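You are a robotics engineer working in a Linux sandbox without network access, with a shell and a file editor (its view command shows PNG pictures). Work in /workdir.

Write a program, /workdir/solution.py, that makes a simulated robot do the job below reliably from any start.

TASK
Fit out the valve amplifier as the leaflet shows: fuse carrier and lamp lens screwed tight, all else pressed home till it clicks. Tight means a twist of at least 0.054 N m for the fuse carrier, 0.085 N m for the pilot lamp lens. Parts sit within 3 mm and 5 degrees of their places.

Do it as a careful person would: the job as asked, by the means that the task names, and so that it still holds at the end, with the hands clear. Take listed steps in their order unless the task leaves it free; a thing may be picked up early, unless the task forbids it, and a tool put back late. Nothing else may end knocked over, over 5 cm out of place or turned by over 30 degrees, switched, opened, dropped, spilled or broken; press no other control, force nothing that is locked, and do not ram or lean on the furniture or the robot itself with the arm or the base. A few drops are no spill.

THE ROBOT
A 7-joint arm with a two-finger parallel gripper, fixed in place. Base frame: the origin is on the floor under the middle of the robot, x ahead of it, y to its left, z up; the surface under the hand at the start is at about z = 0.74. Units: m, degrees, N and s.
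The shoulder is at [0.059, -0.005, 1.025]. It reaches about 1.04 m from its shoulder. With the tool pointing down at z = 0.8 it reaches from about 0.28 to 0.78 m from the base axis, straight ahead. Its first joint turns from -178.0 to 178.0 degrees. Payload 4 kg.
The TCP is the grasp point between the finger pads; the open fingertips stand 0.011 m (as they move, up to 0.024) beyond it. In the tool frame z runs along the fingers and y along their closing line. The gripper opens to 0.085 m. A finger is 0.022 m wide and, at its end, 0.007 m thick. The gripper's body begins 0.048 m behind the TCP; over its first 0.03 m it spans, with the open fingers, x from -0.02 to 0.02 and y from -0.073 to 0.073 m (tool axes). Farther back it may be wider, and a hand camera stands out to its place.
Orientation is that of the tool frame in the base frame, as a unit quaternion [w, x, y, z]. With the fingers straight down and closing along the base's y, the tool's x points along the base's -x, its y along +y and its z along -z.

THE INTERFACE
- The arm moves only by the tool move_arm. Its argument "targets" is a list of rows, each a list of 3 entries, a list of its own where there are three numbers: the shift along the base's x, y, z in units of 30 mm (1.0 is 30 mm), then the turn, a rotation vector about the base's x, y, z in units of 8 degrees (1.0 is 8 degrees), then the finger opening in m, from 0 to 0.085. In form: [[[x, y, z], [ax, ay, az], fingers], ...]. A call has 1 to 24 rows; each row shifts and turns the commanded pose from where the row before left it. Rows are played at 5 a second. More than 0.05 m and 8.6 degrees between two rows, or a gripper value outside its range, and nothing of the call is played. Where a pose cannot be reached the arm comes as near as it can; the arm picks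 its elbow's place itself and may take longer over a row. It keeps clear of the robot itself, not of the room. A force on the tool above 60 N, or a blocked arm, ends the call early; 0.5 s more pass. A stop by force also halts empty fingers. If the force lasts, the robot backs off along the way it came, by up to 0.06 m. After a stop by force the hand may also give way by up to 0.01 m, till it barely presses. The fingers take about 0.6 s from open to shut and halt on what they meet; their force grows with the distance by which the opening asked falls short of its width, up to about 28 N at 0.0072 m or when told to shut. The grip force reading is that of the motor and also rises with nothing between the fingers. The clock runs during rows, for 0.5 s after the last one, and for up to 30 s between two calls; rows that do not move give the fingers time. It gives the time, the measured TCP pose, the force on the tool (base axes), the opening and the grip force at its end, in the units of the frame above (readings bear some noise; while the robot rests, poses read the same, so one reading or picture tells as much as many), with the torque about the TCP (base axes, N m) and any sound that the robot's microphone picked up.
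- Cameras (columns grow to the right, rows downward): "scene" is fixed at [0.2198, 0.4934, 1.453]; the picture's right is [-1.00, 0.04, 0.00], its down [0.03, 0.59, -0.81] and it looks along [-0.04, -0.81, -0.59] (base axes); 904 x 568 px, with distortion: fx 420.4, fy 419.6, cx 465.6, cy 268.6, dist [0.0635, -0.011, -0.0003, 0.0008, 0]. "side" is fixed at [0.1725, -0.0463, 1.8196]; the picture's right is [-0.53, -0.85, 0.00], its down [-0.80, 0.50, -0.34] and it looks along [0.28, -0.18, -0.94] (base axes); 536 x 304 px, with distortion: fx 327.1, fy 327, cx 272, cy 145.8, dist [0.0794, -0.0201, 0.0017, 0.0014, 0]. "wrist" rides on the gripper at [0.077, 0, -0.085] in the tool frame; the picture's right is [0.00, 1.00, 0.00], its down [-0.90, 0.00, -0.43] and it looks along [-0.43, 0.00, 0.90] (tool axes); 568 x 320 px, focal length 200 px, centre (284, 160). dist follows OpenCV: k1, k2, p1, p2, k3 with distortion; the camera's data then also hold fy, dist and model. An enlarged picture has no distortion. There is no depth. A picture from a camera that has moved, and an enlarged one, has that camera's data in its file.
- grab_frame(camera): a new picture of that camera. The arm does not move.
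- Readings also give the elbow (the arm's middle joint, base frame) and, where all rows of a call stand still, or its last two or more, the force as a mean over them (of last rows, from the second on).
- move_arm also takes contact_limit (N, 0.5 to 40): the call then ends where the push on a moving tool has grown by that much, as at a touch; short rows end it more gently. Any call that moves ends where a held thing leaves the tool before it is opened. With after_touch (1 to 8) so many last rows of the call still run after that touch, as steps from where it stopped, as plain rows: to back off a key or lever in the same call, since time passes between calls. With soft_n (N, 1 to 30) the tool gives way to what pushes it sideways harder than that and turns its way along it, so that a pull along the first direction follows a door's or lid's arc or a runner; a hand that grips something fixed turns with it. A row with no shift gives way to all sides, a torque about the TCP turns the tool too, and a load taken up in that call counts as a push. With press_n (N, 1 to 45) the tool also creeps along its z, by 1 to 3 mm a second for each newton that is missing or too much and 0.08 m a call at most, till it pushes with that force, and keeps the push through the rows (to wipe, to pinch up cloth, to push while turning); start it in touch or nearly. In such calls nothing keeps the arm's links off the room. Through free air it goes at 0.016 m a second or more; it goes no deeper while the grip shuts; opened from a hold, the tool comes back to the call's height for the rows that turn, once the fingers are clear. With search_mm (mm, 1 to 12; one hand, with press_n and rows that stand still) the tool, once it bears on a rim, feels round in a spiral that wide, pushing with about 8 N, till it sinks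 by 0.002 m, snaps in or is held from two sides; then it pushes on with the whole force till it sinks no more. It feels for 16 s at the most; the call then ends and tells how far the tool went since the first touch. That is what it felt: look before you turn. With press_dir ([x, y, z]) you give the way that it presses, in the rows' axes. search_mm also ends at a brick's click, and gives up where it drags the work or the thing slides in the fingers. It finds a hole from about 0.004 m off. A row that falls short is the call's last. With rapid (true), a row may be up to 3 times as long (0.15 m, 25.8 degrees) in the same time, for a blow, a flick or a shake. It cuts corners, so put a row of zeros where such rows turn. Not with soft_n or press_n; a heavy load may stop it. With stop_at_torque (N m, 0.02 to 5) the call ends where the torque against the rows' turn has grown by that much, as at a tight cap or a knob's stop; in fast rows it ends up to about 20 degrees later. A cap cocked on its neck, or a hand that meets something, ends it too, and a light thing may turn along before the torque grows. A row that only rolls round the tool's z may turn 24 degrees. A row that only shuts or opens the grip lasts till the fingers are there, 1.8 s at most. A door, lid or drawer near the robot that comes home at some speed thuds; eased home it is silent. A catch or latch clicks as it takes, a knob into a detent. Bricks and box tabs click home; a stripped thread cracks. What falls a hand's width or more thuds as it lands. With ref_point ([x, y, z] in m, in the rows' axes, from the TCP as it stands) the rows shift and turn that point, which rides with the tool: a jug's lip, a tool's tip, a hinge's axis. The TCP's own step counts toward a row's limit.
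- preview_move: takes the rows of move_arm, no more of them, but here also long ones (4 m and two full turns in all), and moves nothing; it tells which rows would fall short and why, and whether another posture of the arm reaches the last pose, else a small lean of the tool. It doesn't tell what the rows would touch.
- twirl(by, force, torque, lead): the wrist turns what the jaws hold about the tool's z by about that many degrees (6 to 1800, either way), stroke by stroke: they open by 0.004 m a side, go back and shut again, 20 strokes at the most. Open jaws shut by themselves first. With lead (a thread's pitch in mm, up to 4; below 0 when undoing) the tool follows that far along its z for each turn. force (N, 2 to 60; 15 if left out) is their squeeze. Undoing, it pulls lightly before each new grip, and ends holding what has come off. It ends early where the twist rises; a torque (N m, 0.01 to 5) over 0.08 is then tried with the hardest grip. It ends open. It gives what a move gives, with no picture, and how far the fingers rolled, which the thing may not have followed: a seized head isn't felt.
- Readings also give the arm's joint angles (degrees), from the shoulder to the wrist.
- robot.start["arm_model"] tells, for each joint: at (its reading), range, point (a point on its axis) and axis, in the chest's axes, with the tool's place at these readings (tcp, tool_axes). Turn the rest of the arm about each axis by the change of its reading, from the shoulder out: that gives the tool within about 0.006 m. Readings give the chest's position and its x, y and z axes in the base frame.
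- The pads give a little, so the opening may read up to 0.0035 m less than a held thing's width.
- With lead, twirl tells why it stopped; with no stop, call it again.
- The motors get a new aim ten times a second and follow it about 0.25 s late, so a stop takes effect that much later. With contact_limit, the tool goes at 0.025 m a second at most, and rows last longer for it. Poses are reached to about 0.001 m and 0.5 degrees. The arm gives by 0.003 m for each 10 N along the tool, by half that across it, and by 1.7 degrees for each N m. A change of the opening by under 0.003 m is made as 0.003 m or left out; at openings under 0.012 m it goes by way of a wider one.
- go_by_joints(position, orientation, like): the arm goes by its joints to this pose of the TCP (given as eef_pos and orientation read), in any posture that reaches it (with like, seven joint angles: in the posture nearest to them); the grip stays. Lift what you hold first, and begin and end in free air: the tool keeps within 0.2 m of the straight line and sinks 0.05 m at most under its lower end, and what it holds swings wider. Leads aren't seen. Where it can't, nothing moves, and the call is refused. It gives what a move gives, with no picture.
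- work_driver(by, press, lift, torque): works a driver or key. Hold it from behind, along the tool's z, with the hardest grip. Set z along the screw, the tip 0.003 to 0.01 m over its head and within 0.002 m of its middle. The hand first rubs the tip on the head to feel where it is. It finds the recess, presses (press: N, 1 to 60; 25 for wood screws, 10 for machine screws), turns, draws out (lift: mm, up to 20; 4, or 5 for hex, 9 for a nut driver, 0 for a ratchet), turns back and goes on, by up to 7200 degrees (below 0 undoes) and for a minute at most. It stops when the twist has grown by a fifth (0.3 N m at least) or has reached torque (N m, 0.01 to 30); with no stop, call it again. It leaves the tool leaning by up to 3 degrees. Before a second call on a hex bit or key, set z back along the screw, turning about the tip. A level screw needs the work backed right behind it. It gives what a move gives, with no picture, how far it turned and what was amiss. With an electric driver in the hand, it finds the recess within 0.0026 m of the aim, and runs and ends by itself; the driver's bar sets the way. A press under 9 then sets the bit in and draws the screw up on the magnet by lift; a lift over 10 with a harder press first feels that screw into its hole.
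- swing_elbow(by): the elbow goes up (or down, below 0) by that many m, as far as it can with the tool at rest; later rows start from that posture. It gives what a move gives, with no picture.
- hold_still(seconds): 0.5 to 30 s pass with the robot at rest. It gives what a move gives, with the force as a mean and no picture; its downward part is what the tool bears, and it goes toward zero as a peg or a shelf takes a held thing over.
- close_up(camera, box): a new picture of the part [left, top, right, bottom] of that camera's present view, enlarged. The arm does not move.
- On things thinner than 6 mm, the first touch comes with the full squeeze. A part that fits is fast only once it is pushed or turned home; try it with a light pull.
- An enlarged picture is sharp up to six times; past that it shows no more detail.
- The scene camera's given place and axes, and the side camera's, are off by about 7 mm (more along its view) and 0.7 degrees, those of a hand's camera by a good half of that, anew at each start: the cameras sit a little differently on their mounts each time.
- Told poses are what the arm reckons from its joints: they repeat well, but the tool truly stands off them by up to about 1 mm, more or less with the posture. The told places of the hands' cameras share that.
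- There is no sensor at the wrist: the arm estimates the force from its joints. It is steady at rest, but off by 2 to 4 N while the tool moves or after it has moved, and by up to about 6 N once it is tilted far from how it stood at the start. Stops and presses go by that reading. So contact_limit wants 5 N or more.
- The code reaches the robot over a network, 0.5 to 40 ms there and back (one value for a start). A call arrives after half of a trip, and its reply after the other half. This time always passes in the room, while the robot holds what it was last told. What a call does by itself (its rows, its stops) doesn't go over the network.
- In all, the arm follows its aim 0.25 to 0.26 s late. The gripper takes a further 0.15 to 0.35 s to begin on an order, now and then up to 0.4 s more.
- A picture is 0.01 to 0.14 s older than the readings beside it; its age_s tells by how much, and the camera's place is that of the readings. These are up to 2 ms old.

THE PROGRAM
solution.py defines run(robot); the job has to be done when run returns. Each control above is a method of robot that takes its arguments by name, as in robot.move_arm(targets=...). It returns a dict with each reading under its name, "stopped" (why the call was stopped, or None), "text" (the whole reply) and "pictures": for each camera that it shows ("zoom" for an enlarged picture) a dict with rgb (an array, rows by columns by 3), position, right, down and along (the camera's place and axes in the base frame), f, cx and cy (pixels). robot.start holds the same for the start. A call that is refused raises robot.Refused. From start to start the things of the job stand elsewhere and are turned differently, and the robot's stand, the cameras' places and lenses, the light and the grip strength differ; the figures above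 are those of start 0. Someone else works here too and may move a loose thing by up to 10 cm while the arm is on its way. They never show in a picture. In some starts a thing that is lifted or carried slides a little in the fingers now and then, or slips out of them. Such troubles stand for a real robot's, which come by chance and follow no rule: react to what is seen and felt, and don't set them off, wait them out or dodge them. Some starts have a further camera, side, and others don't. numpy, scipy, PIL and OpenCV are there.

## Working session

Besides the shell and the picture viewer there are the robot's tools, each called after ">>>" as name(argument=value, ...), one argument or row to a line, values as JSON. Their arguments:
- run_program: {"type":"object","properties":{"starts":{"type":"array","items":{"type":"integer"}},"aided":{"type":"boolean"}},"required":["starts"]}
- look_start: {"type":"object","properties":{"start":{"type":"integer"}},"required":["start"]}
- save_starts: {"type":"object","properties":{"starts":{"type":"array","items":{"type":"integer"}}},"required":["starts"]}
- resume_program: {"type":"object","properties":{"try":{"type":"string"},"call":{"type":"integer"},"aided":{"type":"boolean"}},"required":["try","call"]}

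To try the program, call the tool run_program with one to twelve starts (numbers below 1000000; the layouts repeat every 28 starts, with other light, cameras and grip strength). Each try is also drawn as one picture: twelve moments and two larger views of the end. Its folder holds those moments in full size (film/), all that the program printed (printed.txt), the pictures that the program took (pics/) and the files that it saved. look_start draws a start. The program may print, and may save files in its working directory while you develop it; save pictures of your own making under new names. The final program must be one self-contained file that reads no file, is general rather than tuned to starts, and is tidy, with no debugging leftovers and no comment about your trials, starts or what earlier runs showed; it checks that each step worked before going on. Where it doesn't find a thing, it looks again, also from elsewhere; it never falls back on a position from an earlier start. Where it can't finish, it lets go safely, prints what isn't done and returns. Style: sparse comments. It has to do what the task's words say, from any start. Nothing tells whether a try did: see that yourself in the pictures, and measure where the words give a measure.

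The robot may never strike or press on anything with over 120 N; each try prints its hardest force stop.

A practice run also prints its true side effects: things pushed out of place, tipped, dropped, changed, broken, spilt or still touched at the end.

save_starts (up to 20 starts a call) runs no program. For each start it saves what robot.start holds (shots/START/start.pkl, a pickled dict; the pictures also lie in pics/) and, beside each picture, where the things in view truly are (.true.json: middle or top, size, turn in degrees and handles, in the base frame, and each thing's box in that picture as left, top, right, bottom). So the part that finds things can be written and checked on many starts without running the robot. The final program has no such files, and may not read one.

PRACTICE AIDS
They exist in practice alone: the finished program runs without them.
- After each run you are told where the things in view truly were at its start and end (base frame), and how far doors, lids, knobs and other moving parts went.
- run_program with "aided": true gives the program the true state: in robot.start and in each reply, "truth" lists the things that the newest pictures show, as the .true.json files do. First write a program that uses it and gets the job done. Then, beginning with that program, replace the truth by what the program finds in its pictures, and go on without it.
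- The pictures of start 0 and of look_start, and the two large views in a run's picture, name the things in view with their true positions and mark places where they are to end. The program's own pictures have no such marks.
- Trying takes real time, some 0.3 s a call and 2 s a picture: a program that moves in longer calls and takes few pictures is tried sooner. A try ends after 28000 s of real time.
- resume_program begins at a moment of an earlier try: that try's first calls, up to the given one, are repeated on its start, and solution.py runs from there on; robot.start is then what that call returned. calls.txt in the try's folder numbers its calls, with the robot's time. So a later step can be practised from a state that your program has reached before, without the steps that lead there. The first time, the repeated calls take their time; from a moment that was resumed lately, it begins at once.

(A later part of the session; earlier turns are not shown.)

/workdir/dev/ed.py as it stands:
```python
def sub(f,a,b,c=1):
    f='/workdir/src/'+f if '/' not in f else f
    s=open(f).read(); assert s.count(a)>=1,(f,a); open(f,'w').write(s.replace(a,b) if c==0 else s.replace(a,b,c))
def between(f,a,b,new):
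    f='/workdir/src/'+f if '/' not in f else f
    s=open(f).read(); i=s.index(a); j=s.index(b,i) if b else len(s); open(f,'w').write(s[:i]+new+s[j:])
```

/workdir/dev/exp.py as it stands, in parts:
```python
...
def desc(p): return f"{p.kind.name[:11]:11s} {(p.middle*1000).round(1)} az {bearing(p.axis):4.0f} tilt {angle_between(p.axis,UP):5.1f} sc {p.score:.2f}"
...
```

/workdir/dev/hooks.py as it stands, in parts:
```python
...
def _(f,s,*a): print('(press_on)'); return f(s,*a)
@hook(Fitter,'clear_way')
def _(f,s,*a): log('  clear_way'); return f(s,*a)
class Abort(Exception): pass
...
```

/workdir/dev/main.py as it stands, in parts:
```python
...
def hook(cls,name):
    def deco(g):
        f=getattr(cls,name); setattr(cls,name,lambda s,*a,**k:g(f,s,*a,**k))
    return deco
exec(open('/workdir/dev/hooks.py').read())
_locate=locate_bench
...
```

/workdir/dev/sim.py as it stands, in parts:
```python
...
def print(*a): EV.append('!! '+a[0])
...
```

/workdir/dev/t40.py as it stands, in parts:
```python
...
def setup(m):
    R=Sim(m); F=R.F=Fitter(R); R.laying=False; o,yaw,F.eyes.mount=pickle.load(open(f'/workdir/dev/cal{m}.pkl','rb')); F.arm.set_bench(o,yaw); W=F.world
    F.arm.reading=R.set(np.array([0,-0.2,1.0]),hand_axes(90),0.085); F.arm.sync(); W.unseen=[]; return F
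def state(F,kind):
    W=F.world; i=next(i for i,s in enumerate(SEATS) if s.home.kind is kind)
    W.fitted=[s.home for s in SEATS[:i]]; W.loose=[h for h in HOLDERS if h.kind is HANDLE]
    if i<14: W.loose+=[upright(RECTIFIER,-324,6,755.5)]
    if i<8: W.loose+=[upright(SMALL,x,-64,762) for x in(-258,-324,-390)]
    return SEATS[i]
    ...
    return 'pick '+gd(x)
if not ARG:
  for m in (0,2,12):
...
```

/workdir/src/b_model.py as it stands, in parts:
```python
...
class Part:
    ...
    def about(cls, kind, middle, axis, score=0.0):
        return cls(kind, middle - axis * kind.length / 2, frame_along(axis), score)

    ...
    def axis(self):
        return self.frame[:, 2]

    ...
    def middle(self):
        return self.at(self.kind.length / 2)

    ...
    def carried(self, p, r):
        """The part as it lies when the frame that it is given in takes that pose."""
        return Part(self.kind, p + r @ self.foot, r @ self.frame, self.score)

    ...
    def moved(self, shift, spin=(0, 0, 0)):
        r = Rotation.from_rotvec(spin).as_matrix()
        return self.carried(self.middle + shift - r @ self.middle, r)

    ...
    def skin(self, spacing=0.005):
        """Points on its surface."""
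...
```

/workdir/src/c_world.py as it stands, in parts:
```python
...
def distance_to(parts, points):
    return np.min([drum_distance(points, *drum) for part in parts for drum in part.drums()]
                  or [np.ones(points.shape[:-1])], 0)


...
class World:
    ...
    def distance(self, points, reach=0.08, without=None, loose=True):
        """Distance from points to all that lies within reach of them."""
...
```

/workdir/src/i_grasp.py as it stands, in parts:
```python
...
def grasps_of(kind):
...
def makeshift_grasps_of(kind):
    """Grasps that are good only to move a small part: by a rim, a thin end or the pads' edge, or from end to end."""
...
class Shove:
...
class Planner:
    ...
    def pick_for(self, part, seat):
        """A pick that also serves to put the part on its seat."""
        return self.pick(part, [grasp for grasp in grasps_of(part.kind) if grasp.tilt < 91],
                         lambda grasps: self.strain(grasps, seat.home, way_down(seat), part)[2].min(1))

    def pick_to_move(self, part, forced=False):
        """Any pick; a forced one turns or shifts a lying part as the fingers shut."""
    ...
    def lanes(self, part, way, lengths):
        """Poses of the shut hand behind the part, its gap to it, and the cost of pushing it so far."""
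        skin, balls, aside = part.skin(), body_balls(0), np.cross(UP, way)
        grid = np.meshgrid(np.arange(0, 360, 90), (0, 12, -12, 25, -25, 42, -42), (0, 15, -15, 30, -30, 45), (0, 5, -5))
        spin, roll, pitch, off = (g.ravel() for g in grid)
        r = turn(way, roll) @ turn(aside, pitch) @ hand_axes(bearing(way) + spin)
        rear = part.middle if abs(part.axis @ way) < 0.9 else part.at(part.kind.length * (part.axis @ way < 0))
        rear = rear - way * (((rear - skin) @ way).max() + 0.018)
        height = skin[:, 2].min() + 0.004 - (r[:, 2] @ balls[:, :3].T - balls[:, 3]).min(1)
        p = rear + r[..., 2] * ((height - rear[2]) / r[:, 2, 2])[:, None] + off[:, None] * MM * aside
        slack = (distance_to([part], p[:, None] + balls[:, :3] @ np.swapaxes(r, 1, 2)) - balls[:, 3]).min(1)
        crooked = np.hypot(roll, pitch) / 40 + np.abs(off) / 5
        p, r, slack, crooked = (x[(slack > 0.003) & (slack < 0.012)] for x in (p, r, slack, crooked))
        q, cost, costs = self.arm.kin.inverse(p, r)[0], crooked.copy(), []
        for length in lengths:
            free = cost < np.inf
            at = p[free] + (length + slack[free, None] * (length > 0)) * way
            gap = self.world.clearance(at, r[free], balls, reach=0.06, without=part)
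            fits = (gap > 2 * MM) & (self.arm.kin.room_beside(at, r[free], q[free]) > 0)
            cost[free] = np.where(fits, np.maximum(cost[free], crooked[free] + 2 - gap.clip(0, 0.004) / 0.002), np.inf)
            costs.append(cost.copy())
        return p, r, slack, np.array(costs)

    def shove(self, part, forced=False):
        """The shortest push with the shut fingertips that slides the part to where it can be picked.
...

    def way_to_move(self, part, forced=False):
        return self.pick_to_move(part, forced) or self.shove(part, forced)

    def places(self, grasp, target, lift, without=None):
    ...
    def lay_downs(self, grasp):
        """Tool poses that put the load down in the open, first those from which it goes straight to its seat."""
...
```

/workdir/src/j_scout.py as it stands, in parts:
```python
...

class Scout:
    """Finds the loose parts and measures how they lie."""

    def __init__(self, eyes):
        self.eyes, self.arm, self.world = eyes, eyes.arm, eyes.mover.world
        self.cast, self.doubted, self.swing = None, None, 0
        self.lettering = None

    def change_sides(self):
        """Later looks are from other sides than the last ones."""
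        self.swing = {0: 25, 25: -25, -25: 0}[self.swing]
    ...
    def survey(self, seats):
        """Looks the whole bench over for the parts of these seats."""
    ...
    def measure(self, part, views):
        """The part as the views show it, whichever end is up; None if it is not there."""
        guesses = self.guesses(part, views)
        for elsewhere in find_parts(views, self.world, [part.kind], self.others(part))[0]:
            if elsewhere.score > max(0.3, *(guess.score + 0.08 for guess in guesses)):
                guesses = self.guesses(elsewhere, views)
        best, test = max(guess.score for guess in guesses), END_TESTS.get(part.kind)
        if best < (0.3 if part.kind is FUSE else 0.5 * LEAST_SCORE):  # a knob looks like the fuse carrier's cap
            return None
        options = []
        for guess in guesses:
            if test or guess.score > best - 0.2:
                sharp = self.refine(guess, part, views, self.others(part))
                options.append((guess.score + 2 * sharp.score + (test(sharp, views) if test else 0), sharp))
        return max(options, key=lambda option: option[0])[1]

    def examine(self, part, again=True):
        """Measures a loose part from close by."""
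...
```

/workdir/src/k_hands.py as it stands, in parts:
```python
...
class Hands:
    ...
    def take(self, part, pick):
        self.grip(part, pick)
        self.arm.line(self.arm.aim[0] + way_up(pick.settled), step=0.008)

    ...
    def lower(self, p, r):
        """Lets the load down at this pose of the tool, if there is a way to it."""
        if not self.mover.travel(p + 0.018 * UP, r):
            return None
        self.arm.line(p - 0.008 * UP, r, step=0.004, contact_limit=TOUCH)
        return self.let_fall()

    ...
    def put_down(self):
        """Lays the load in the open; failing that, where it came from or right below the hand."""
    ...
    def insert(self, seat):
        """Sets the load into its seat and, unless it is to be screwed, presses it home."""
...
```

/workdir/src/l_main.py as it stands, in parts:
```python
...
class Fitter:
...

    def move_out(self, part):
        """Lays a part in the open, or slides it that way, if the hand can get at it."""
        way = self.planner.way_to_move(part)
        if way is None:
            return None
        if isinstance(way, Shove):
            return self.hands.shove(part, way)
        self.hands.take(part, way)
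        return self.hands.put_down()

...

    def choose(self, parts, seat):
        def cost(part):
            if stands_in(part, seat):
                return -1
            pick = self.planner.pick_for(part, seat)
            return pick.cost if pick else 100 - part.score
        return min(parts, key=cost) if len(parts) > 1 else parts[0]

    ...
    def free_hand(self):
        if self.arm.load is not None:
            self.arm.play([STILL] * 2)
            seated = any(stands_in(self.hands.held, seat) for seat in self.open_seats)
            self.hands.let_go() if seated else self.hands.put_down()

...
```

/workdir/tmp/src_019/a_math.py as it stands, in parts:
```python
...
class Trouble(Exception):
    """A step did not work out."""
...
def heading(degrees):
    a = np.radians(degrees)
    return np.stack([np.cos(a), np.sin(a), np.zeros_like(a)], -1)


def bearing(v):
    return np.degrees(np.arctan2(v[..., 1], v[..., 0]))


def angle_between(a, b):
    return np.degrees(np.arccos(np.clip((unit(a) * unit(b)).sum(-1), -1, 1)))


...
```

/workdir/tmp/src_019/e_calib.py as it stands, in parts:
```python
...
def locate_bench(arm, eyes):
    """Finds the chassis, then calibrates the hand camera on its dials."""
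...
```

```bash
cd /workdir && python3 - <<'EOF'
import sys; sys.path.insert(0,'dev')
from ed import *
sub('i_grasp.py','''    def way_to_move(self, part, forced=False):
        return self.pick_to_move(part, forced) or self.shove(part, forced)
''','''    def way_to_move(self, part):
        return self.pick_to_move(part) or self.shove(part) or self.pick_to_move(part, forced=True)

    def hindrance(self, part):
        """A neighbour that keeps the hand from the part and can itself be moved."""
        loose = self.world.loose
        near = [other for other in sorted(loose, key=lambda other: distance_to([other], part.middle))
                if other is not part and distance_to([other], part.middle) < 0.2][:5]
        for group in [[other] for other in near] + [near[:count] for count in range(2, len(near) + 1)]:
            self.world.loose = [other for other in loose if other not in group]
            helps = self.way_to_move(part)
            self.world.loose = loose
            for other in group[::-1] if helps else ():
                if self.way_to_move(other):
                    return other
        return None
''')
between('l_main.py','    def move_out(self','    def choose(self','''    def move_out(self, part, way):
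        """Lays a part in the open, or slides it that way; gives it as it should lie then."""
        if way is None:
            raise Trouble(f"the {part.kind.name} is out of the hand's reach")
        if isinstance(way, Shove):
            return self.hands.shove(part, way)
        self.hands.take(part, way)
        return self.hands.put_down()

    def fetch(self, part, seat):
        """Gets a measured part into the hand, held so that it can go on its seat."""
        planner = self.planner
        for _ in range(6):
            pick = planner.pick_for(part, seat)
            if pick:
                return self.hands.take(part, pick)
            way = planner.way_to_move(part)
            other = None if way else planner.hindrance(part)
            if other:
                other = self.scout.examine(other)
                self.move_out(other, planner.way_to_move(other))
            else:
                part = self.move_out(part, way or planner.shove(part, forced=True))
            part = self.scout.examine(part)
        raise Trouble(f"no grasp suits the {part.kind.name}")

''')
sub('/workdir/dev/hooks.py','''@hook(Fitter,'clear_way')
def _(f,s,*a): log('  clear_way'); return f(s,*a)''','''@hook(Planner,'hindrance')
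def _(f,s,*a): b=f(s,*a); log('  hindrance',b and desc(b)); return b''')
EOF
cat > dev/t42.py <<'EOF'
"""coverage: t42.py seed n mode(real|moved) [kinds]"""
import sys; ARG2=sys.argv[1:]; sys.argv=sys.argv[:1]
src=open('/workdir/dev/t40.py').read(); exec(src[:src.index('if not ARG')])
ch=np.random.default_rng(int(ARG2[0])); F=setup(0); W=F.world; PL=F.planner
REG={'fuse':(FUSE,[(425,465,-65,115),(215,250,90,135)]),'bulb':(BULB,[(384,386,-16,-14)]),'lens':(LENS,[(140,460,-235,-70)]),'knob':(BLACK_KNOB,[(140,460,-235,-70)]),
 'small':(SMALL,[(-390,-258,-65,-63)]),'shield':(SHIELD,[(-450,-210,-240,-110)]),
 'power':(POWER,[(-220,-198,-90,30),(-245,-215,45,135),(-520,-445,-10,110),(-235,-165,-210,-135)]),'rect':(RECTIFIER,[(-220,-198,-90,30),(-245,-215,45,135),(-520,-445,-10,110),(-235,-165,-210,-135)])}
for key in (ARG2[3].split(',') if len(ARG2)>3 else REG):
    kind,regs=REG[key]; C={}; t0=time.time()
    if ARG2[2]=='real' and key in('bulb','small'): continue
    for n in range(int(ARG2[1])):
        F.arm.kin.shoulder=np.array([ch.choice([0.022,0.072,0.122,0.172]),ch.choice([-0.615,-0.615,-0.665]),1.025]); seat=state(F,kind)
        if key=='small': W.loose=[p for p in W.loose if not(p.kind is SMALL and p.foot[0]<-0.38)]
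        while 1:
            x0,x1,y0,y1=regs[ch.integers(len(regs))]
            ax=UP if not kind.peg and ch.random()<0.3 else heading(ch.uniform(0,360))
            m=np.array([ch.uniform(x0,x1),ch.uniform(y0,y1),0])*MM
            if ARG2[2]=='moved': m=m+ch.uniform(0.03,0.1)*heading(ch.uniform(0,360))
            b=Part.about(kind,m,ax,0.3)
            z=BOARD if abs(b.middle[0])<0.428 and abs(b.middle[1])<0.154 else TABLE
            b=b.moved((z-b.skin()[:,2].min())*UP)
            if W.distance(b.skin()).min()>-0.0005: break
        W.loose.append(b); first=b; k=''
        for step in range(6):
            if PL.pick_for(b,seat): k+='D'; break
            x=PL.way_to_move(b)
            if x is None:
                o=PL.hindrance(b)
                if o: W.loose.remove(o); k+='c'; continue
                x=PL.shove(b,True); k+='!'
            if x is None: k+='NONE'; break
            if isinstance(x,Shove): W.loose.remove(b); b=b.moved(x.way*x.length); W.loose.append(b); k+='s'
            else: k+='F' if angle_between(x.settled.axis,b.axis)>5 or np.linalg.norm(x.settled.middle-b.middle)>0.005 else 'M' if x.grasp in grasps_of(kind) else 'K'; break
        else: k+='LOOP'
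        if 'NONE' in k or 'LOOP' in k: print('   ',F.arm.kin.shoulder[:2],desc(first)[:-18],k,flush=True)
        C[k]=C.get(k,0)+1
    print(kind.name,C,round(time.time()-t0),flush=True)
EOF
(timeout 560 python3 dev/t42.py 1 100 real > tmp/mc1.txt 2>&1 &); timeout 560 python3 dev/t42.py 2 60 moved > tmp/mc2.txt 2>&1; sleep 5; cat tmp/mc1.txt; echo; cat tmp/mc2.txt
```

```text
fuse carrier {'M': 49, 'D': 10, 'K': 29, 'F': 7, 'cD': 1, '!sD': 1, 'sM': 2, 'cK': 1} 40
lamp lens {'D': 93, 'M': 5, 'K': 2} 14
black knob {'D': 93, 'M': 2, 'K': 5} 8
valve shield {'D': 99, 'M': 1} 15
    [ 0.172 -0.665] power valve [-509.4   96.6  755.6] az -145  !NONE
power valve {'M': 26, 'D': 57, 'sM': 4, 'sD': 3, 'F': 9, '!NONE': 1} 84
    [ 0.172 -0.665] rectifier   [-493.5   72.   759.5] az   65  !NONE
    [ 0.172 -0.665] rectifier   [-506.7   66.   759.3] az   31  !NONE

    [ 0.072 -0.615] fuse carrie [258.5  91.9 763.1] az  171  !NONE
    [ 0.022 -0.665] fuse carrie [449.2 141.2 749.2] az  -68  !NONE
fuse carrier {'D': 13, 'K': 16, 'M': 26, 'F': 1, 'sD': 1, '!NONE': 2, 'cK': 1} 29
pilot bulb {'M': 40, 'sM': 10, '!sM': 4, 'K': 4, 'F': 1, '!s!sM': 1} 36
lamp lens {'D': 51, 'K': 2, 'M': 7} 9
black knob {'D': 58, 'M': 2} 6
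small valve {'D': 54, 'M': 2, 'K': 3, '!sD': 1} 14
valve shield {'D': 58, 'M': 2} 12
    [ 0.172 -0.665] power valve [-465.1  140.8  755.9] az  -68  !NONE
    [ 0.172 -0.615] power valve [-574.8  128.1  755.6] az -106  !NONE
    [ 0.172 -0.615] power valve [-204.6  138.3  769.7] az -146  !s!s!s!NONE
power valve {'D': 37, 'M': 12, 'F': 7, '!NONE': 2, '!s!s!s!NONE': 1, 'sM': 1} 54
    [ 0.122 -0.665] rectifier   [-557.4   90.   759.5] az   15  !NONE
    [ 0.172 -0.615] rectifier   [-519.7  151.5  759.3] az -110  !NONE
    [ 0.172 -0.665] rectifier   [-491.7  118.9  759.5] az   62  !NONE
    [ 0.072 -0.615] rectifier   [-527.9  183.1  759.4] az   27  !NONE
    [ 0.172 -0.665] rectifier   [-465.9  162.5  759.3] az   71  !NONE
rectifier {'D': 35, 'M': 16, '!NONE': 5, 'F': 4} 19
```

```bash
cd /workdir && python3 - <<'EOF'
import sys; sys.path.insert(0,'dev')
from ed import *
sub('i_grasp.py','''        grid = np.meshgrid(np.arange(0, 360, 90), (0, 12, -12, 25, -25, 42, -42), (0, 15, -15, 30, -30, 45), (0, 5, -5))
''','''        grid = np.meshgrid((0, 90, 180, 270), (0, 12, -12, 25, -25, 42, -42), (0, 15, -15, 30, -30, 45), (0, 4, -4, 8, -8))
''')
sub('j_scout.py','''

class Scout:''','''

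def grounded(part):
    """Raises a part that seems to be sunk in the table or the board."""
    lowest = min(part.skin(), key=lambda point: point[2])
    on_board = lowest[2] > BOARD - 0.005 and (np.abs(lowest[:2]) < box(BLOCKS["board"])[1][:2]).all()
    return part.moved(max((BOARD if on_board else TABLE) - 0.5 * MM - lowest[2], 0) * UP)


class Scout:''')
sub('j_scout.py','return max(options, key=lambda option: option[0])[1]','return grounded(max(options, key=lambda option: option[0])[1])')
EOF
cp dev/hooks.py dev/hooks_base.py
cat >> dev/hooks.py <<'EOF'
@hook(Fitter,'work')
def _(f,s):
    locate_bench(s.arm,s.eyes); s.scout.survey(s.open_seats); s.stale=False; PL=s.planner; H=s.hands
    def weigh(grasps): return np.array([abs(g.tilt-75)/60-g.tilt/30+3 for g in grasps])
    def get(kind):
        for i in range(3):
            try: return s.scout.examine(min((p for p in s.world.loose if p.kind is kind),key=lambda p:p.middle[1]))
            except (Trouble,ValueError) as e: log('PRINT get',e); s.scout.survey(s.open_seats)
    def lay(part):
        pick=PL.pick_to_move(part); H.take(part,pick); L=PL.lay_downs(H.grasp)
        L=[(p,r) for p,r in L if abs(s.arm.load.carried(p,r).axis[2])<0.2]
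        for p,r in L[:10]:
            if H.lower(p,r): return
        H.put_down()
    for kind in (FUSE,BLACK_KNOB,BULB,LENS,POWER):
        try:
            log('== seat',kind.name); lay(get(kind))
            M=makeshift_grasps_of(kind)
            for w in sorted({g.width for g in M}) if kind is not POWER else ():
                for edge in (0,1):
                    G=[g for g in M if g.width==w]
                    if edge:
                        top=np.percentile([g.cost-g.tilt/30 for g in G],70); G=[g for g in G if g.cost-g.tilt/30>=top]
                    part=get(kind); pick=PL.pick(part,G,weigh)
                    if not pick: log('TEST no pick',kind.name,w,edge); continue
                    try: H.take(part,pick); w0=s.arm.width; b=H.put_down(); log('TEST ok',kind.name,w,edge,gd(pick),w0)
                    except Trouble as e: log('TEST FAIL',kind.name,w,edge,gd(pick),e); s.free_hand(); s.scout.survey(s.open_seats)
            for k in range(2):
                part=get(kind)
                if abs(part.axis[2])>0.9: break
                way=heading(bearing(part.axis)+90); way=way*np.sign(way[1] if k else -way[1]); L=np.arange(0,0.031,0.01)
                p,r,slack,costs=PL.lanes(part,way,L); i=costs[-1].argmin()
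                if np.isfinite(costs[-1][i]): H.shove(part,Shove(p[i],r[i],way,slack[i],0.03))
            get(kind)
        except Trouble as e: log('TEST trouble',e); s.free_hand()
EOF
echo '{"cached":0,"limit":3500,"same":40,"seats":[1]}' > dev/cfg.json
```

```text
(no output)
```

>>> run_program(
  starts=[23,19],
  aided=true,
)

```text
start 23: the program ran to its end; ended at 1410 s after 723 calls; force stops 0; side effects: none; picture: runs/024_start23/film.png
truly, at the start (base frame, m): valve shield middle [0.66, 0.012, 0.754], turned 129.0 degrees; small valve middle [0.812, -0.027, 0.79], turned -135.0 degrees; valve shield middle [0.72, 0.106, 0.754], turned 91.0 degrees; small valve middle [0.765, -0.074, 0.79], turned -135.0 degrees; fluted knob middle [0.37, -0.438, 0.763], turned 138.0 degrees; valve shield middle [0.718, -0.026, 0.784], turned -135.0 degrees; black-based power valve middle [0.73, -0.196, 0.77], turned -47.0 degrees; black-based power valve middle [0.642, -0.086, 0.77], turned 15.0 degrees; small valve middle [0.718, -0.12, 0.79], turned -135.0 degrees; brown-based rectifier valve middle [0.815, -0.123, 0.804], turned -135.0 degrees; fuse carrier middle [0.243, -0.651, 0.749], turned -81.0 degrees; pilot bulb middle [0.299, -0.61, 0.788], turned -135.0 degrees; fluted knob middle [0.168, -0.462, 0.749], turned -72.0 degrees; pilot lamp lens middle [0.214, -0.525, 0.769], turned -135.0 degrees; fluted knob middle [0.344, -0.321, 0.749], turned -111.0 degrees; fluted knob middle [0.166, -0.581, 0.749], turned 42.0 degrees
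truly, at the end (base frame, m): valve shield middle [0.66, 0.012, 0.754], turned 129.0 degrees; small valve middle [0.812, -0.027, 0.79], turned -135.0 degrees; valve shield middle [0.72, 0.106, 0.754], turned 91.0 degrees; small valve middle [0.765, -0.074, 0.79], turned -135.0 degrees; fluted knob middle [0.37, -0.438, 0.763], turned 138.0 degrees; valve shield middle [0.718, -0.026, 0.784], turned -135.0 degrees; black-based power valve middle [0.728, -0.198, 0.769], turned -124.0 degrees; black-based power valve middle [0.556, -0.051, 0.756], turned -138.0 degrees; small valve middle [0.718, -0.12, 0.79], turned -135.0 degrees; brown-based rectifier valve middle [0.815, -0.123, 0.804], turned -135.0 degrees; fuse carrier middle [0.508, -0.061, 0.75], turned 13.0 degrees; pilot bulb middle [0.12, -0.444, 0.746], turned -133.0 degrees; fluted knob middle [0.562, 0.038, 0.75], turned -2.0 degrees; pilot lamp lens middle [0.422, -0.185, 0.755], turned -90.0 degrees; fluted knob middle [0.344, -0.321, 0.749], turned -111.0 degrees; fluted knob middle [0.166, -0.581, 0.749], turned 42.0 degrees
19 open; {'(shove)': 8}

start 19: the program ran to its end; ended at 1551 s after 800 calls; force stops 0; side effects: none; picture: runs/024_start19/film.png
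truly, at the start (base frame, m): valve shield middle [0.564, -0.094, 0.754], turned 112.0 degrees; small valve middle [0.741, -0.098, 0.79], turned -135.0 degrees; valve shield middle [0.643, 0.032, 0.754], turned -90.0 degrees; small valve middle [0.694, -0.144, 0.79], turned -135.0 degrees; fluted knob middle [0.22, -0.441, 0.749], turned -143.0 degrees; valve shield middle [0.601, -0.031, 0.754], turned 116.0 degrees; black-based power valve middle [0.791, -0.147, 0.797], turned -135.0 degrees; black-based power valve middle [0.704, -0.299, 0.769], turned 125.0 degrees; small valve middle [0.648, -0.191, 0.79], turned -135.0 degrees; brown-based rectifier valve middle [0.744, -0.194, 0.804], turned -135.0 degrees; fuse carrier middle [0.271, -0.723, 0.778], turned -135.0 degrees; pilot bulb middle [0.228, -0.681, 0.788], turned -135.0 degrees; fluted knob middle [0.104, -0.496, 0.749], turned 129.0 degrees; pilot lamp lens middle [0.103, -0.571, 0.755], turned 168.0 degrees; fluted knob middle [0.161, -0.499, 0.749], turned -57.0 degrees; fluted knob middle [0.287, -0.396, 0.749], turned -79.0 degrees
truly, at the end (base frame, m): valve shield middle [0.564, -0.094, 0.754], turned 112.0 degrees; small valve middle [0.741, -0.098, 0.79], turned -135.0 degrees; valve shield middle [0.643, 0.032, 0.754], turned -90.0 degrees; small valve middle [0.694, -0.144, 0.79], turned -135.0 degrees; fluted knob middle [0.22, -0.441, 0.749], turned -143.0 degrees; valve shield middle [0.601, -0.031, 0.754], turned 116.0 degrees; black-based power valve middle [0.073, -0.486, 0.755], turned 69.0 degrees; black-based power valve middle [0.704, -0.299, 0.769], turned 125.0 degrees; small valve middle [0.648, -0.191, 0.79], turned -135.0 degrees; brown-based rectifier valve middle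 [0.744, -0.194, 0.804], turned -135.0 degrees; fuse carrier middle [0.388, -0.176, 0.749], turned 32.0 degrees; pilot bulb middle [0.096, -0.423, 0.746], turned 46.0 degrees; fluted knob middle [0.023, -0.513, 0.751], turned -75.0 degrees; pilot lamp lens middle [0.166, -0.355, 0.755], turned 168.0 degrees; fluted knob middle [0.161, -0.499, 0.749], turned -57.0 degrees; fluted knob middle [0.287, -0.396, 0.749], turned -79.0 degrees
19 open; {'(shove)': 8}
```

```bash
cd /workdir && for s in 23 19; do echo "=== $s"; grep "TEST\|== seat\|shoved\|examine\|PRINT [^(]\|Traceback\|Error\|heard" runs/024_start$s/log.txt | sed 's/examine #[0-9]* [a-z ]*\[/ex [/; s/ sc 0\.[0-9]*//' | awk '/^  ex /{sub(/ err .* moved/," moved")} {print}' | cut -c1-125; done
```

```text
=== 23
== seat fuse carrier
  ex [453.7 -28.4 748.7] az  -35 tilt  90.3 moved [ 0.2 -1.2  0.4] 5
  ex [-150.  -255.7  749.3] az   60 tilt  91.6 moved [-0.1  4.1  0.3] 2
TEST ok fuse carrier 0.0064 0 tilt  75 cam+ w 6 open 22 h 10 lean  17 cost 4.0 0.0064
  ex [-145.9 -260.9  749.4] az   59 tilt  91.8 moved [ 4.5 -1.4  1.5] 2
TEST ok fuse carrier 0.0064 1 tilt  90 cam+ w 6 open 22 h 2 lean   2 cost 4.9 0.0064
  ex [-150.3 -258.4  749.1] az   59 tilt  91.3 moved [-0.2  1.1  0.5] 2
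TEST ok fuse carrier 0.0184 0 tilt  90 cam+ w 18 open 34 h 35 lean   1 cost 4.6 0.0188
  ex [-150.7 -259.9  749.2] az   60 tilt  91.4 moved [-0.1 -0.4  1.6] 1
TEST ok fuse carrier 0.0184 1 tilt  90 cam+ w 18 open 34 h 31 lean   1 cost 4.8 0.0192
  ex [-150.8 -259.5  749.2] az   60 tilt  91.3 moved [-0.6  1.1  0.7] 1
TEST ok fuse carrier 0.0436 0 tilt  90 cam- w 44 open 60 h 22 lean   1 cost 5.8 0.044
  ex [-148.2 -257.5  748.9] az   60 tilt  90.5 moved [ 1.5  2.5 -0.2] 1
TEST ok fuse carrier 0.0436 1 tilt  90 cam- w 44 open 60 h 22 lean   0 cost 6.7 0.044
  ex [-149.1 -258.   749.3] az   60 tilt  91.6 moved [1.8 1.3 0.5] 2
  shoved to fuse carrie [-124.3 -272.3  749.3] az   60 tilt  91.6
  ex [-122.2 -272.4  749. ] az   58 tilt  90.8 moved [ 2.1 -0.1 -0.3] 3
  shoved to fuse carrie [-147.3 -256.6  749. ] az   58 tilt  90.8
  ex [-150.1 -254.7  749.4] az   58 tilt  92.4 moved [-2.9  1.9  0.4] 2
== seat black knob
  ex [ 373.6 -212.3  749. ] az  -78 tilt   0.0 moved [ 0.2  0.4 -0.9] 3
  ex [-253.9 -287.7  750.7] az -116 tilt  96.5 moved [-3.6  2.1 -2.8] 7
TEST ok black knob 0.0188 0 tilt 105 cam- w 19 open 35 h 19 lean   9 cost 4.8 0.0188
  ex [-250.9 -288.8  750.7] az -120 tilt  96.6 moved [-0.9  1.9 -0.8] 7
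TEST ok black knob 0.0188 1 tilt  90 cam+ w 19 open 35 h 22 lean   7 cost 5.5 0.0184
  ex [-251.5 -290.6  750.4] az -118 tilt  98.7 moved [-1.6 -0.4 -1.1] 9
TEST ok black knob 0.019 0 tilt  90 cam- w 19 open 30 h 10 lean   9 cost 6.0 0.0192
  ex [-251.1 -289.   750.6] az -119 tilt  97.2 moved [-1.5  0.9 -0.8] 8
TEST ok black knob 0.019 1 tilt  90 cam- w 19 open 35 h 10 lean   7 cost 6.7 0.0192
  ex [-249.4 -288.2  750.4] az -117 tilt  98.6 moved [ 1.2  1.3 -0.7] 9
TEST ok black knob 0.024 0 tilt  75 cam+ w 24 open 40 h -5 lean  24 cost 4.8 0.024
  ex [-252.5 -292.6  750. ] az -119 tilt 100.5 moved [-2.6 -1.5 -0.2] 11
TEST ok black knob 0.024 1 tilt  60 cam+ w 24 open 40 h -4 lean  40 cost 5.4 0.024
  ex [-256.  -294.6  750.5] az -121 tilt  97.6 moved [-5.6 -3.6  0.6] 8
  shoved to black knob  [-231.  -309.9  750.5] az -121 tilt  97.6
  ex [-238.5 -310.8  750.3] az -138 tilt  97.1 moved [-7.5 -0.9 -0.3] 17
  shoved to black knob  [-258.5 -288.4  750.3] az -138 tilt  97.1
  ex [-257.5 -286.8  750.4] az -131 tilt  96.3 moved [1.  1.7 0.1] 7
== seat pilot bulb
  ex [385.3 -15.1 785.7] az -103 tilt   0.0 moved [-1.1  1.5 -1.6] 9
  ex [ 398.9 -266.9  745.6] az  -92 tilt  91.0 moved [-0.9 -2.6 -0.4] 2
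TEST ok pilot bulb 0.008 0 tilt  90 cam- w 8 open 19 h -5 lean   1 cost 6.4 0.0088
  ex [ 396.3 -260.3  745.6] az  -87 tilt  91.0 moved [-3.6 -0.4  0.7] 3
TEST ok pilot bulb 0.008 1 tilt  90 cam- w 8 open 19 h -5 lean   1 cost 6.4 0.0084
  ex [ 399.2 -259.9  745.7] az  -88 tilt  86.6 moved [-1.  -0.2  1.9] 4
TEST ok pilot bulb 0.012 0 tilt  90 cam- w 12 open 23 h 16 lean   3 cost 5.6 0.012
  ex [ 399.8 -259.9  745.6] az  -89 tilt  90.8 moved [0.  0.1 0.1] 1
TEST ok pilot bulb 0.012 1 tilt  90 cam- w 12 open 23 h 8 lean   1 cost 6.0 0.012
  ex [ 401.2 -258.7  745.5] az  -91 tilt  90.8 moved [ 0.9  1.4 -0.2] 1
TEST no pick pilot bulb 0.0257 0
  ex [ 401.4 -258.6  745.9] az  -92 tilt  92.9 moved [0.2 0.1 0.4] 3
TEST no pick pilot bulb 0.0257 1
  ex [ 400.9 -259.9  745.9] az  -88 tilt  83.6 moved [-0.5 -1.3  0.1] 10
  shoved to pilot bulb  [ 371.2 -260.9  745.9] az  -88 tilt  83.6
  ex [ 361.4 -261.   745.5] az  -88 tilt  91.1 moved [-9.7 -0.1 -0.4] 8
  shoved to pilot bulb  [ 391.2 -260.   745.5] az  -88 tilt  91.1
  ex [ 393.2 -259.5  745.7] az  -88 tilt  91.4 moved [2.1 0.5 0.2] 1
== seat lamp lens
  ex [ 385.  -135.1  768.5] az -123 tilt   0.0 moved [-0.1  0.9 -1. ] 4
  ex [   1.1 -229.4  754.5] az   35 tilt   0.0 moved [ 0.7  0.8 -0.3] 0
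TEST ok lamp lens 0.0246 0 tilt  45 cam- w 25 open 41 h 14 lean  45 cost 3.6 0.0248
  ex [  -1.6 -228.8  754.5] az  -97 tilt   0.0 moved [-1.1  1.4  0.1] 0
TEST ok lamp lens 0.0246 1 tilt  45 cam- w 25 open 41 h 19 lean  45 cost 4.8 0.0248
  ex [  -1.6 -228.4  754.5] az   46 tilt   0.0 moved [-1.5  1.1 -0.2] 0
TEST no pick lamp lens 0.03 0
  ex [  -1.5 -228.3  754.5] az  -95 tilt   0.0 moved [0.2 0.1 0. ] 0
TEST no pick lamp lens 0.03 1
  ex [  -1.5 -228.5  754.5] az  -76 tilt   0.0 moved [-0.  -0.2  0. ] 0
  ex [  -1.5 -228.5  754.5] az  -73 tilt   0.0 moved [ 0.  0. -0.] 0
== seat power valve
  ex [-225.7 -141.2  769.8] az  149 tilt  94.3 moved [ 3.5  1.5 -2. ] 12
  ex [-200.5 -229.4  755.2] az  -90 tilt  91.1 moved [-0.2  0.5 -1.6] 1
  shoved to power valve [-230.3 -229.4  755.2] az  -90 tilt  91.1
  ex [-230.5 -231.3  754.9] az  -85 tilt  92.3 moved [-0.2 -2.  -0.3] 6
  shoved to power valve [-200.7 -228.5  754.9] az  -85 tilt  92.3
  ex [-192.7 -231.1  754.9] az  -89 tilt  90.6 moved [ 8.  -2.6 -0. ] 5
=== 19
== seat fuse carrier
  ex [385.   45.3 777.4] az  -33 tilt   0.0 moved [-0.5 -1.5  0.2] 5
  ex [ 149.7 -279.7  749.2] az   91 tilt  90.2 moved [-0.2  2.3 -0. ] 1
TEST ok fuse carrier 0.0064 0 tilt  75 cam+ w 6 open 17 h 10 lean  15 cost 4.0 0.0064
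  ex [ 153.  -289.1  749. ] az   89 tilt  87.6 moved [3.3 0.7 0.2] 2
TEST ok fuse carrier 0.0064 1 tilt  60 cam+ w 6 open 22 h 10 lean  28 cost 5.2 0.0064
  ex [ 150.8 -288.5  748.8] az   90 tilt  90.7 moved [ 1.4  1.6 -0.7] 1
TEST ok fuse carrier 0.0184 0 tilt  90 cam+ w 18 open 34 h 35 lean   1 cost 4.6 0.0188
  ex [ 149.6 -289.9  748.8] az   90 tilt  91.0 moved [-0.1  0.4 -0.1] 1
TEST ok fuse carrier 0.0184 1 tilt  90 cam+ w 18 open 34 h 31 lean   1 cost 4.7 0.0188
  ex [ 151.8 -289.9  749.2] az   90 tilt  87.7 moved [ 1.5 -0.2  0.6] 2
TEST ok fuse carrier 0.0436 0 tilt  90 cam- w 44 open 60 h 22 lean   2 cost 6.5 0.0444
  ex [ 155.7 -288.8  749. ] az   91 tilt  90.7 moved [ 5.7  1.2 -1.1] 1
TEST ok fuse carrier 0.0436 1 tilt  90 cam- w 44 open 60 h 22 lean   1 cost 6.8 0.044
  ex [-153.6 -228.2  749.1] az -120 tilt  91.0 moved [-3.5  1.7 -0.1] 1
  shoved to fuse carrie [-127.9 -243.2  749.1] az -120 tilt  91.0
  examine #17 LOST fuse carrie [-127.9 -243.2  749.1] az -120 tilt  91.0 err [-70.1  24.2  -0.3] tilt 91.0/90
PRINT get a fuse carrier is not where it was
  ex [ -58.6 -266.   748.7] az   83 tilt  87.3 moved [ 0.2  0.8 -0.6] 4
  shoved to fuse carrie [ -87.7 -262.5  748.7] az   83 tilt  87.3
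  ex [ -85.7 -259.2  748.5] az   77 tilt  88.7 moved [ 2.1  3.3 -0.2] 6
== seat black knob
  ex [ 342.1 -234.   749.1] az  -83 tilt   0.0 moved [-0.  -0.4 -0.4] 1
  ex [ 395.  -287.4  750.1] az  114 tilt  99.2 moved [-4.7  1.9 -2. ] 11
TEST ok black knob 0.0188 0 tilt 105 cam+ w 19 open 35 h 19 lean   6 cost 5.0 0.0188
  ex [ 398.4 -287.   750.5] az  119 tilt  98.0 moved [-1.4  2.4  0.8] 8
TEST ok black knob 0.0188 1 tilt  90 cam+ w 19 open 35 h 22 lean   8 cost 5.7 0.0184
  ex [ 399.9 -288.2  750.5] az  119 tilt  97.9 moved [ 0.3  2.1 -0.9] 8
TEST ok black knob 0.019 0 tilt  90 cam- w 19 open 30 h 10 lean   8 cost 5.9 0.0192
  ex [ 397.  -288.3  750.6] az  118 tilt  96.9 moved [-2.8  1.5 -0.6] 7
TEST ok black knob 0.019 1 tilt  90 cam- w 19 open 35 h 10 lean   7 cost 6.7 0.0188
  ex [ 398.7 -287.5  750.4] az  119 tilt  98.2 moved [-1.4  2.7 -1.1] 8
TEST ok black knob 0.024 0 tilt  75 cam+ w 24 open 40 h -5 lean  23 cost 4.8 0.024
  ex [ 399.2 -288.7  750.4] az  121 tilt  98.2 moved [-0.6  0.8 -1.4] 8
TEST ok black knob 0.024 1 tilt  60 cam+ w 24 open 40 h -4 lean  38 cost 5.4 0.024
  ex [ 404.4 -284.1  750.5] az  124 tilt  97.7 moved [ 4.2  5.5 -1.2] 9
  shoved to black knob  [ 379.8 -300.7  750.5] az  124 tilt  97.7
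  ex [ 384.6 -298.3  750.5] az  121 tilt  97.8 moved [4.8 2.4 0. ] 3
  shoved to black knob  [ 410.5 -282.7  750.5] az  121 tilt  97.8
  ex [ 412.2 -278.7  750.2] az  133 tilt 100.6 moved [ 1.7  4.  -0.3] 12
== seat pilot bulb
  ex [384.9 -14.8 787.4] az   19 tilt   0.0 moved [-1.   0.3 -0.8] 7
  ex [ 298.9 -280.1  745.9] az   92 tilt  92.8 moved [-0.9  5.  -0.1] 3
TEST ok pilot bulb 0.008 0 tilt  90 cam+ w 8 open 19 h -5 lean   3 cost 6.2 0.0088
  ex [ 303.4 -289.8  745.8] az   89 tilt  91.7 moved [3.5 0.4 0. ] 2
TEST ok pilot bulb 0.008 1 tilt  90 cam+ w 8 open 19 h -5 lean   2 cost 6.3 0.0088
  ex [ 302.2 -288.1  746.1] az   91 tilt  92.6 moved [1.9 2.3 0.8] 3
TEST ok pilot bulb 0.012 0 tilt  90 cam+ w 12 open 23 h 16 lean   3 cost 5.5 0.012
  ex [ 299.9 -290.2  745.8] az   91 tilt  87.6 moved [-1.  -0.4  0.4] 3
TEST ok pilot bulb 0.012 1 tilt  90 cam+ w 12 open 23 h 24 lean   2 cost 5.9 0.012
  ex [ 298.5 -290.4  746. ] az   91 tilt  92.9 moved [-1.6  0.1  1. ] 3
TEST no pick pilot bulb 0.0257 0
  ex [ 298.9 -290.2  746.8] az   90 tilt  99.7 moved [0.3 0.3 0.9] 7
TEST no pick pilot bulb 0.0257 1
  ex [ 298.9 -291.   745.7] az   91 tilt  86.8 moved [ 0.1 -0.9 -1.1] 13
  shoved to pilot bulb  [ 268.6 -291.7  745.7] az   91 tilt  86.8
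  ex [ 266.8 -291.4  745.9] az   91 tilt  92.8 moved [-1.8  0.4  0.2] 6
  shoved to pilot bulb  [ 296.2 -291.   745.9] az   91 tilt  92.8
  ex [ 296.5 -291.4  745.6] az   90 tilt  91.2 moved [ 0.3 -0.4 -0.2] 2
== seat lamp lens
  ex [ 396.  -181.6  755. ] az  113 tilt   0.0 moved [-0.8 -0.3 -1.2] 5
  ex [ 198.6 -289.9  754.5] az  -55 tilt   0.0 moved [-1.6 -0.3  0.1] 0
TEST ok lamp lens 0.0246 0 tilt  45 cam- w 25 open 41 h 14 lean  45 cost 3.6 0.0244
  ex [ 200.7 -290.5  754.9] az -126 tilt   0.0 moved [ 0.2 -0.3  0.1] 0
TEST ok lamp lens 0.0246 1 tilt  45 cam- w 25 open 41 h 19 lean  45 cost 4.8 0.0248
  ex [ 198.8 -289.5  754.5] az -148 tilt   0.0 moved [-1.   0.7 -0.5] 0
TEST no pick lamp lens 0.03 0
  ex [ 199.  -289.5  754.5] az  -12 tilt   0.0 moved [ 0.2 -0.1 -0. ] 0
TEST no pick lamp lens 0.03 1
  ex [ 198.8 -289.5  754.5] az  -10 tilt   0.0 moved [-0.1  0.   0. ] 0
  ex [ 198.9 -289.3  754.8] az  180 tilt   0.0 moved [0.  0.2 0.3] 0
== seat power valve
  ex [-390.2    5.1  799.3] az   -1 tilt   0.0 moved [ 0.6 -0.8  1.8] 1
  ex [ 350.8 -257.1  755.1] az  -90 tilt  91.5 moved [1.2 2.9 2.4] 1
  shoved to power valve [ 380.  -257.2  755.1] az  -90 tilt  91.5
  ex [ 380.3 -258.5  755.2] az  -94 tilt  91.3 moved [ 0.3 -1.3  0.1] 4
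  shoved to power valve [ 350.7 -256.3  755.2] az  -94 tilt  91.3
  ex [ 356.7 -262.3  754.9] az  -71 tilt  92.4 moved [ 6.1 -6.  -0.3] 24
```

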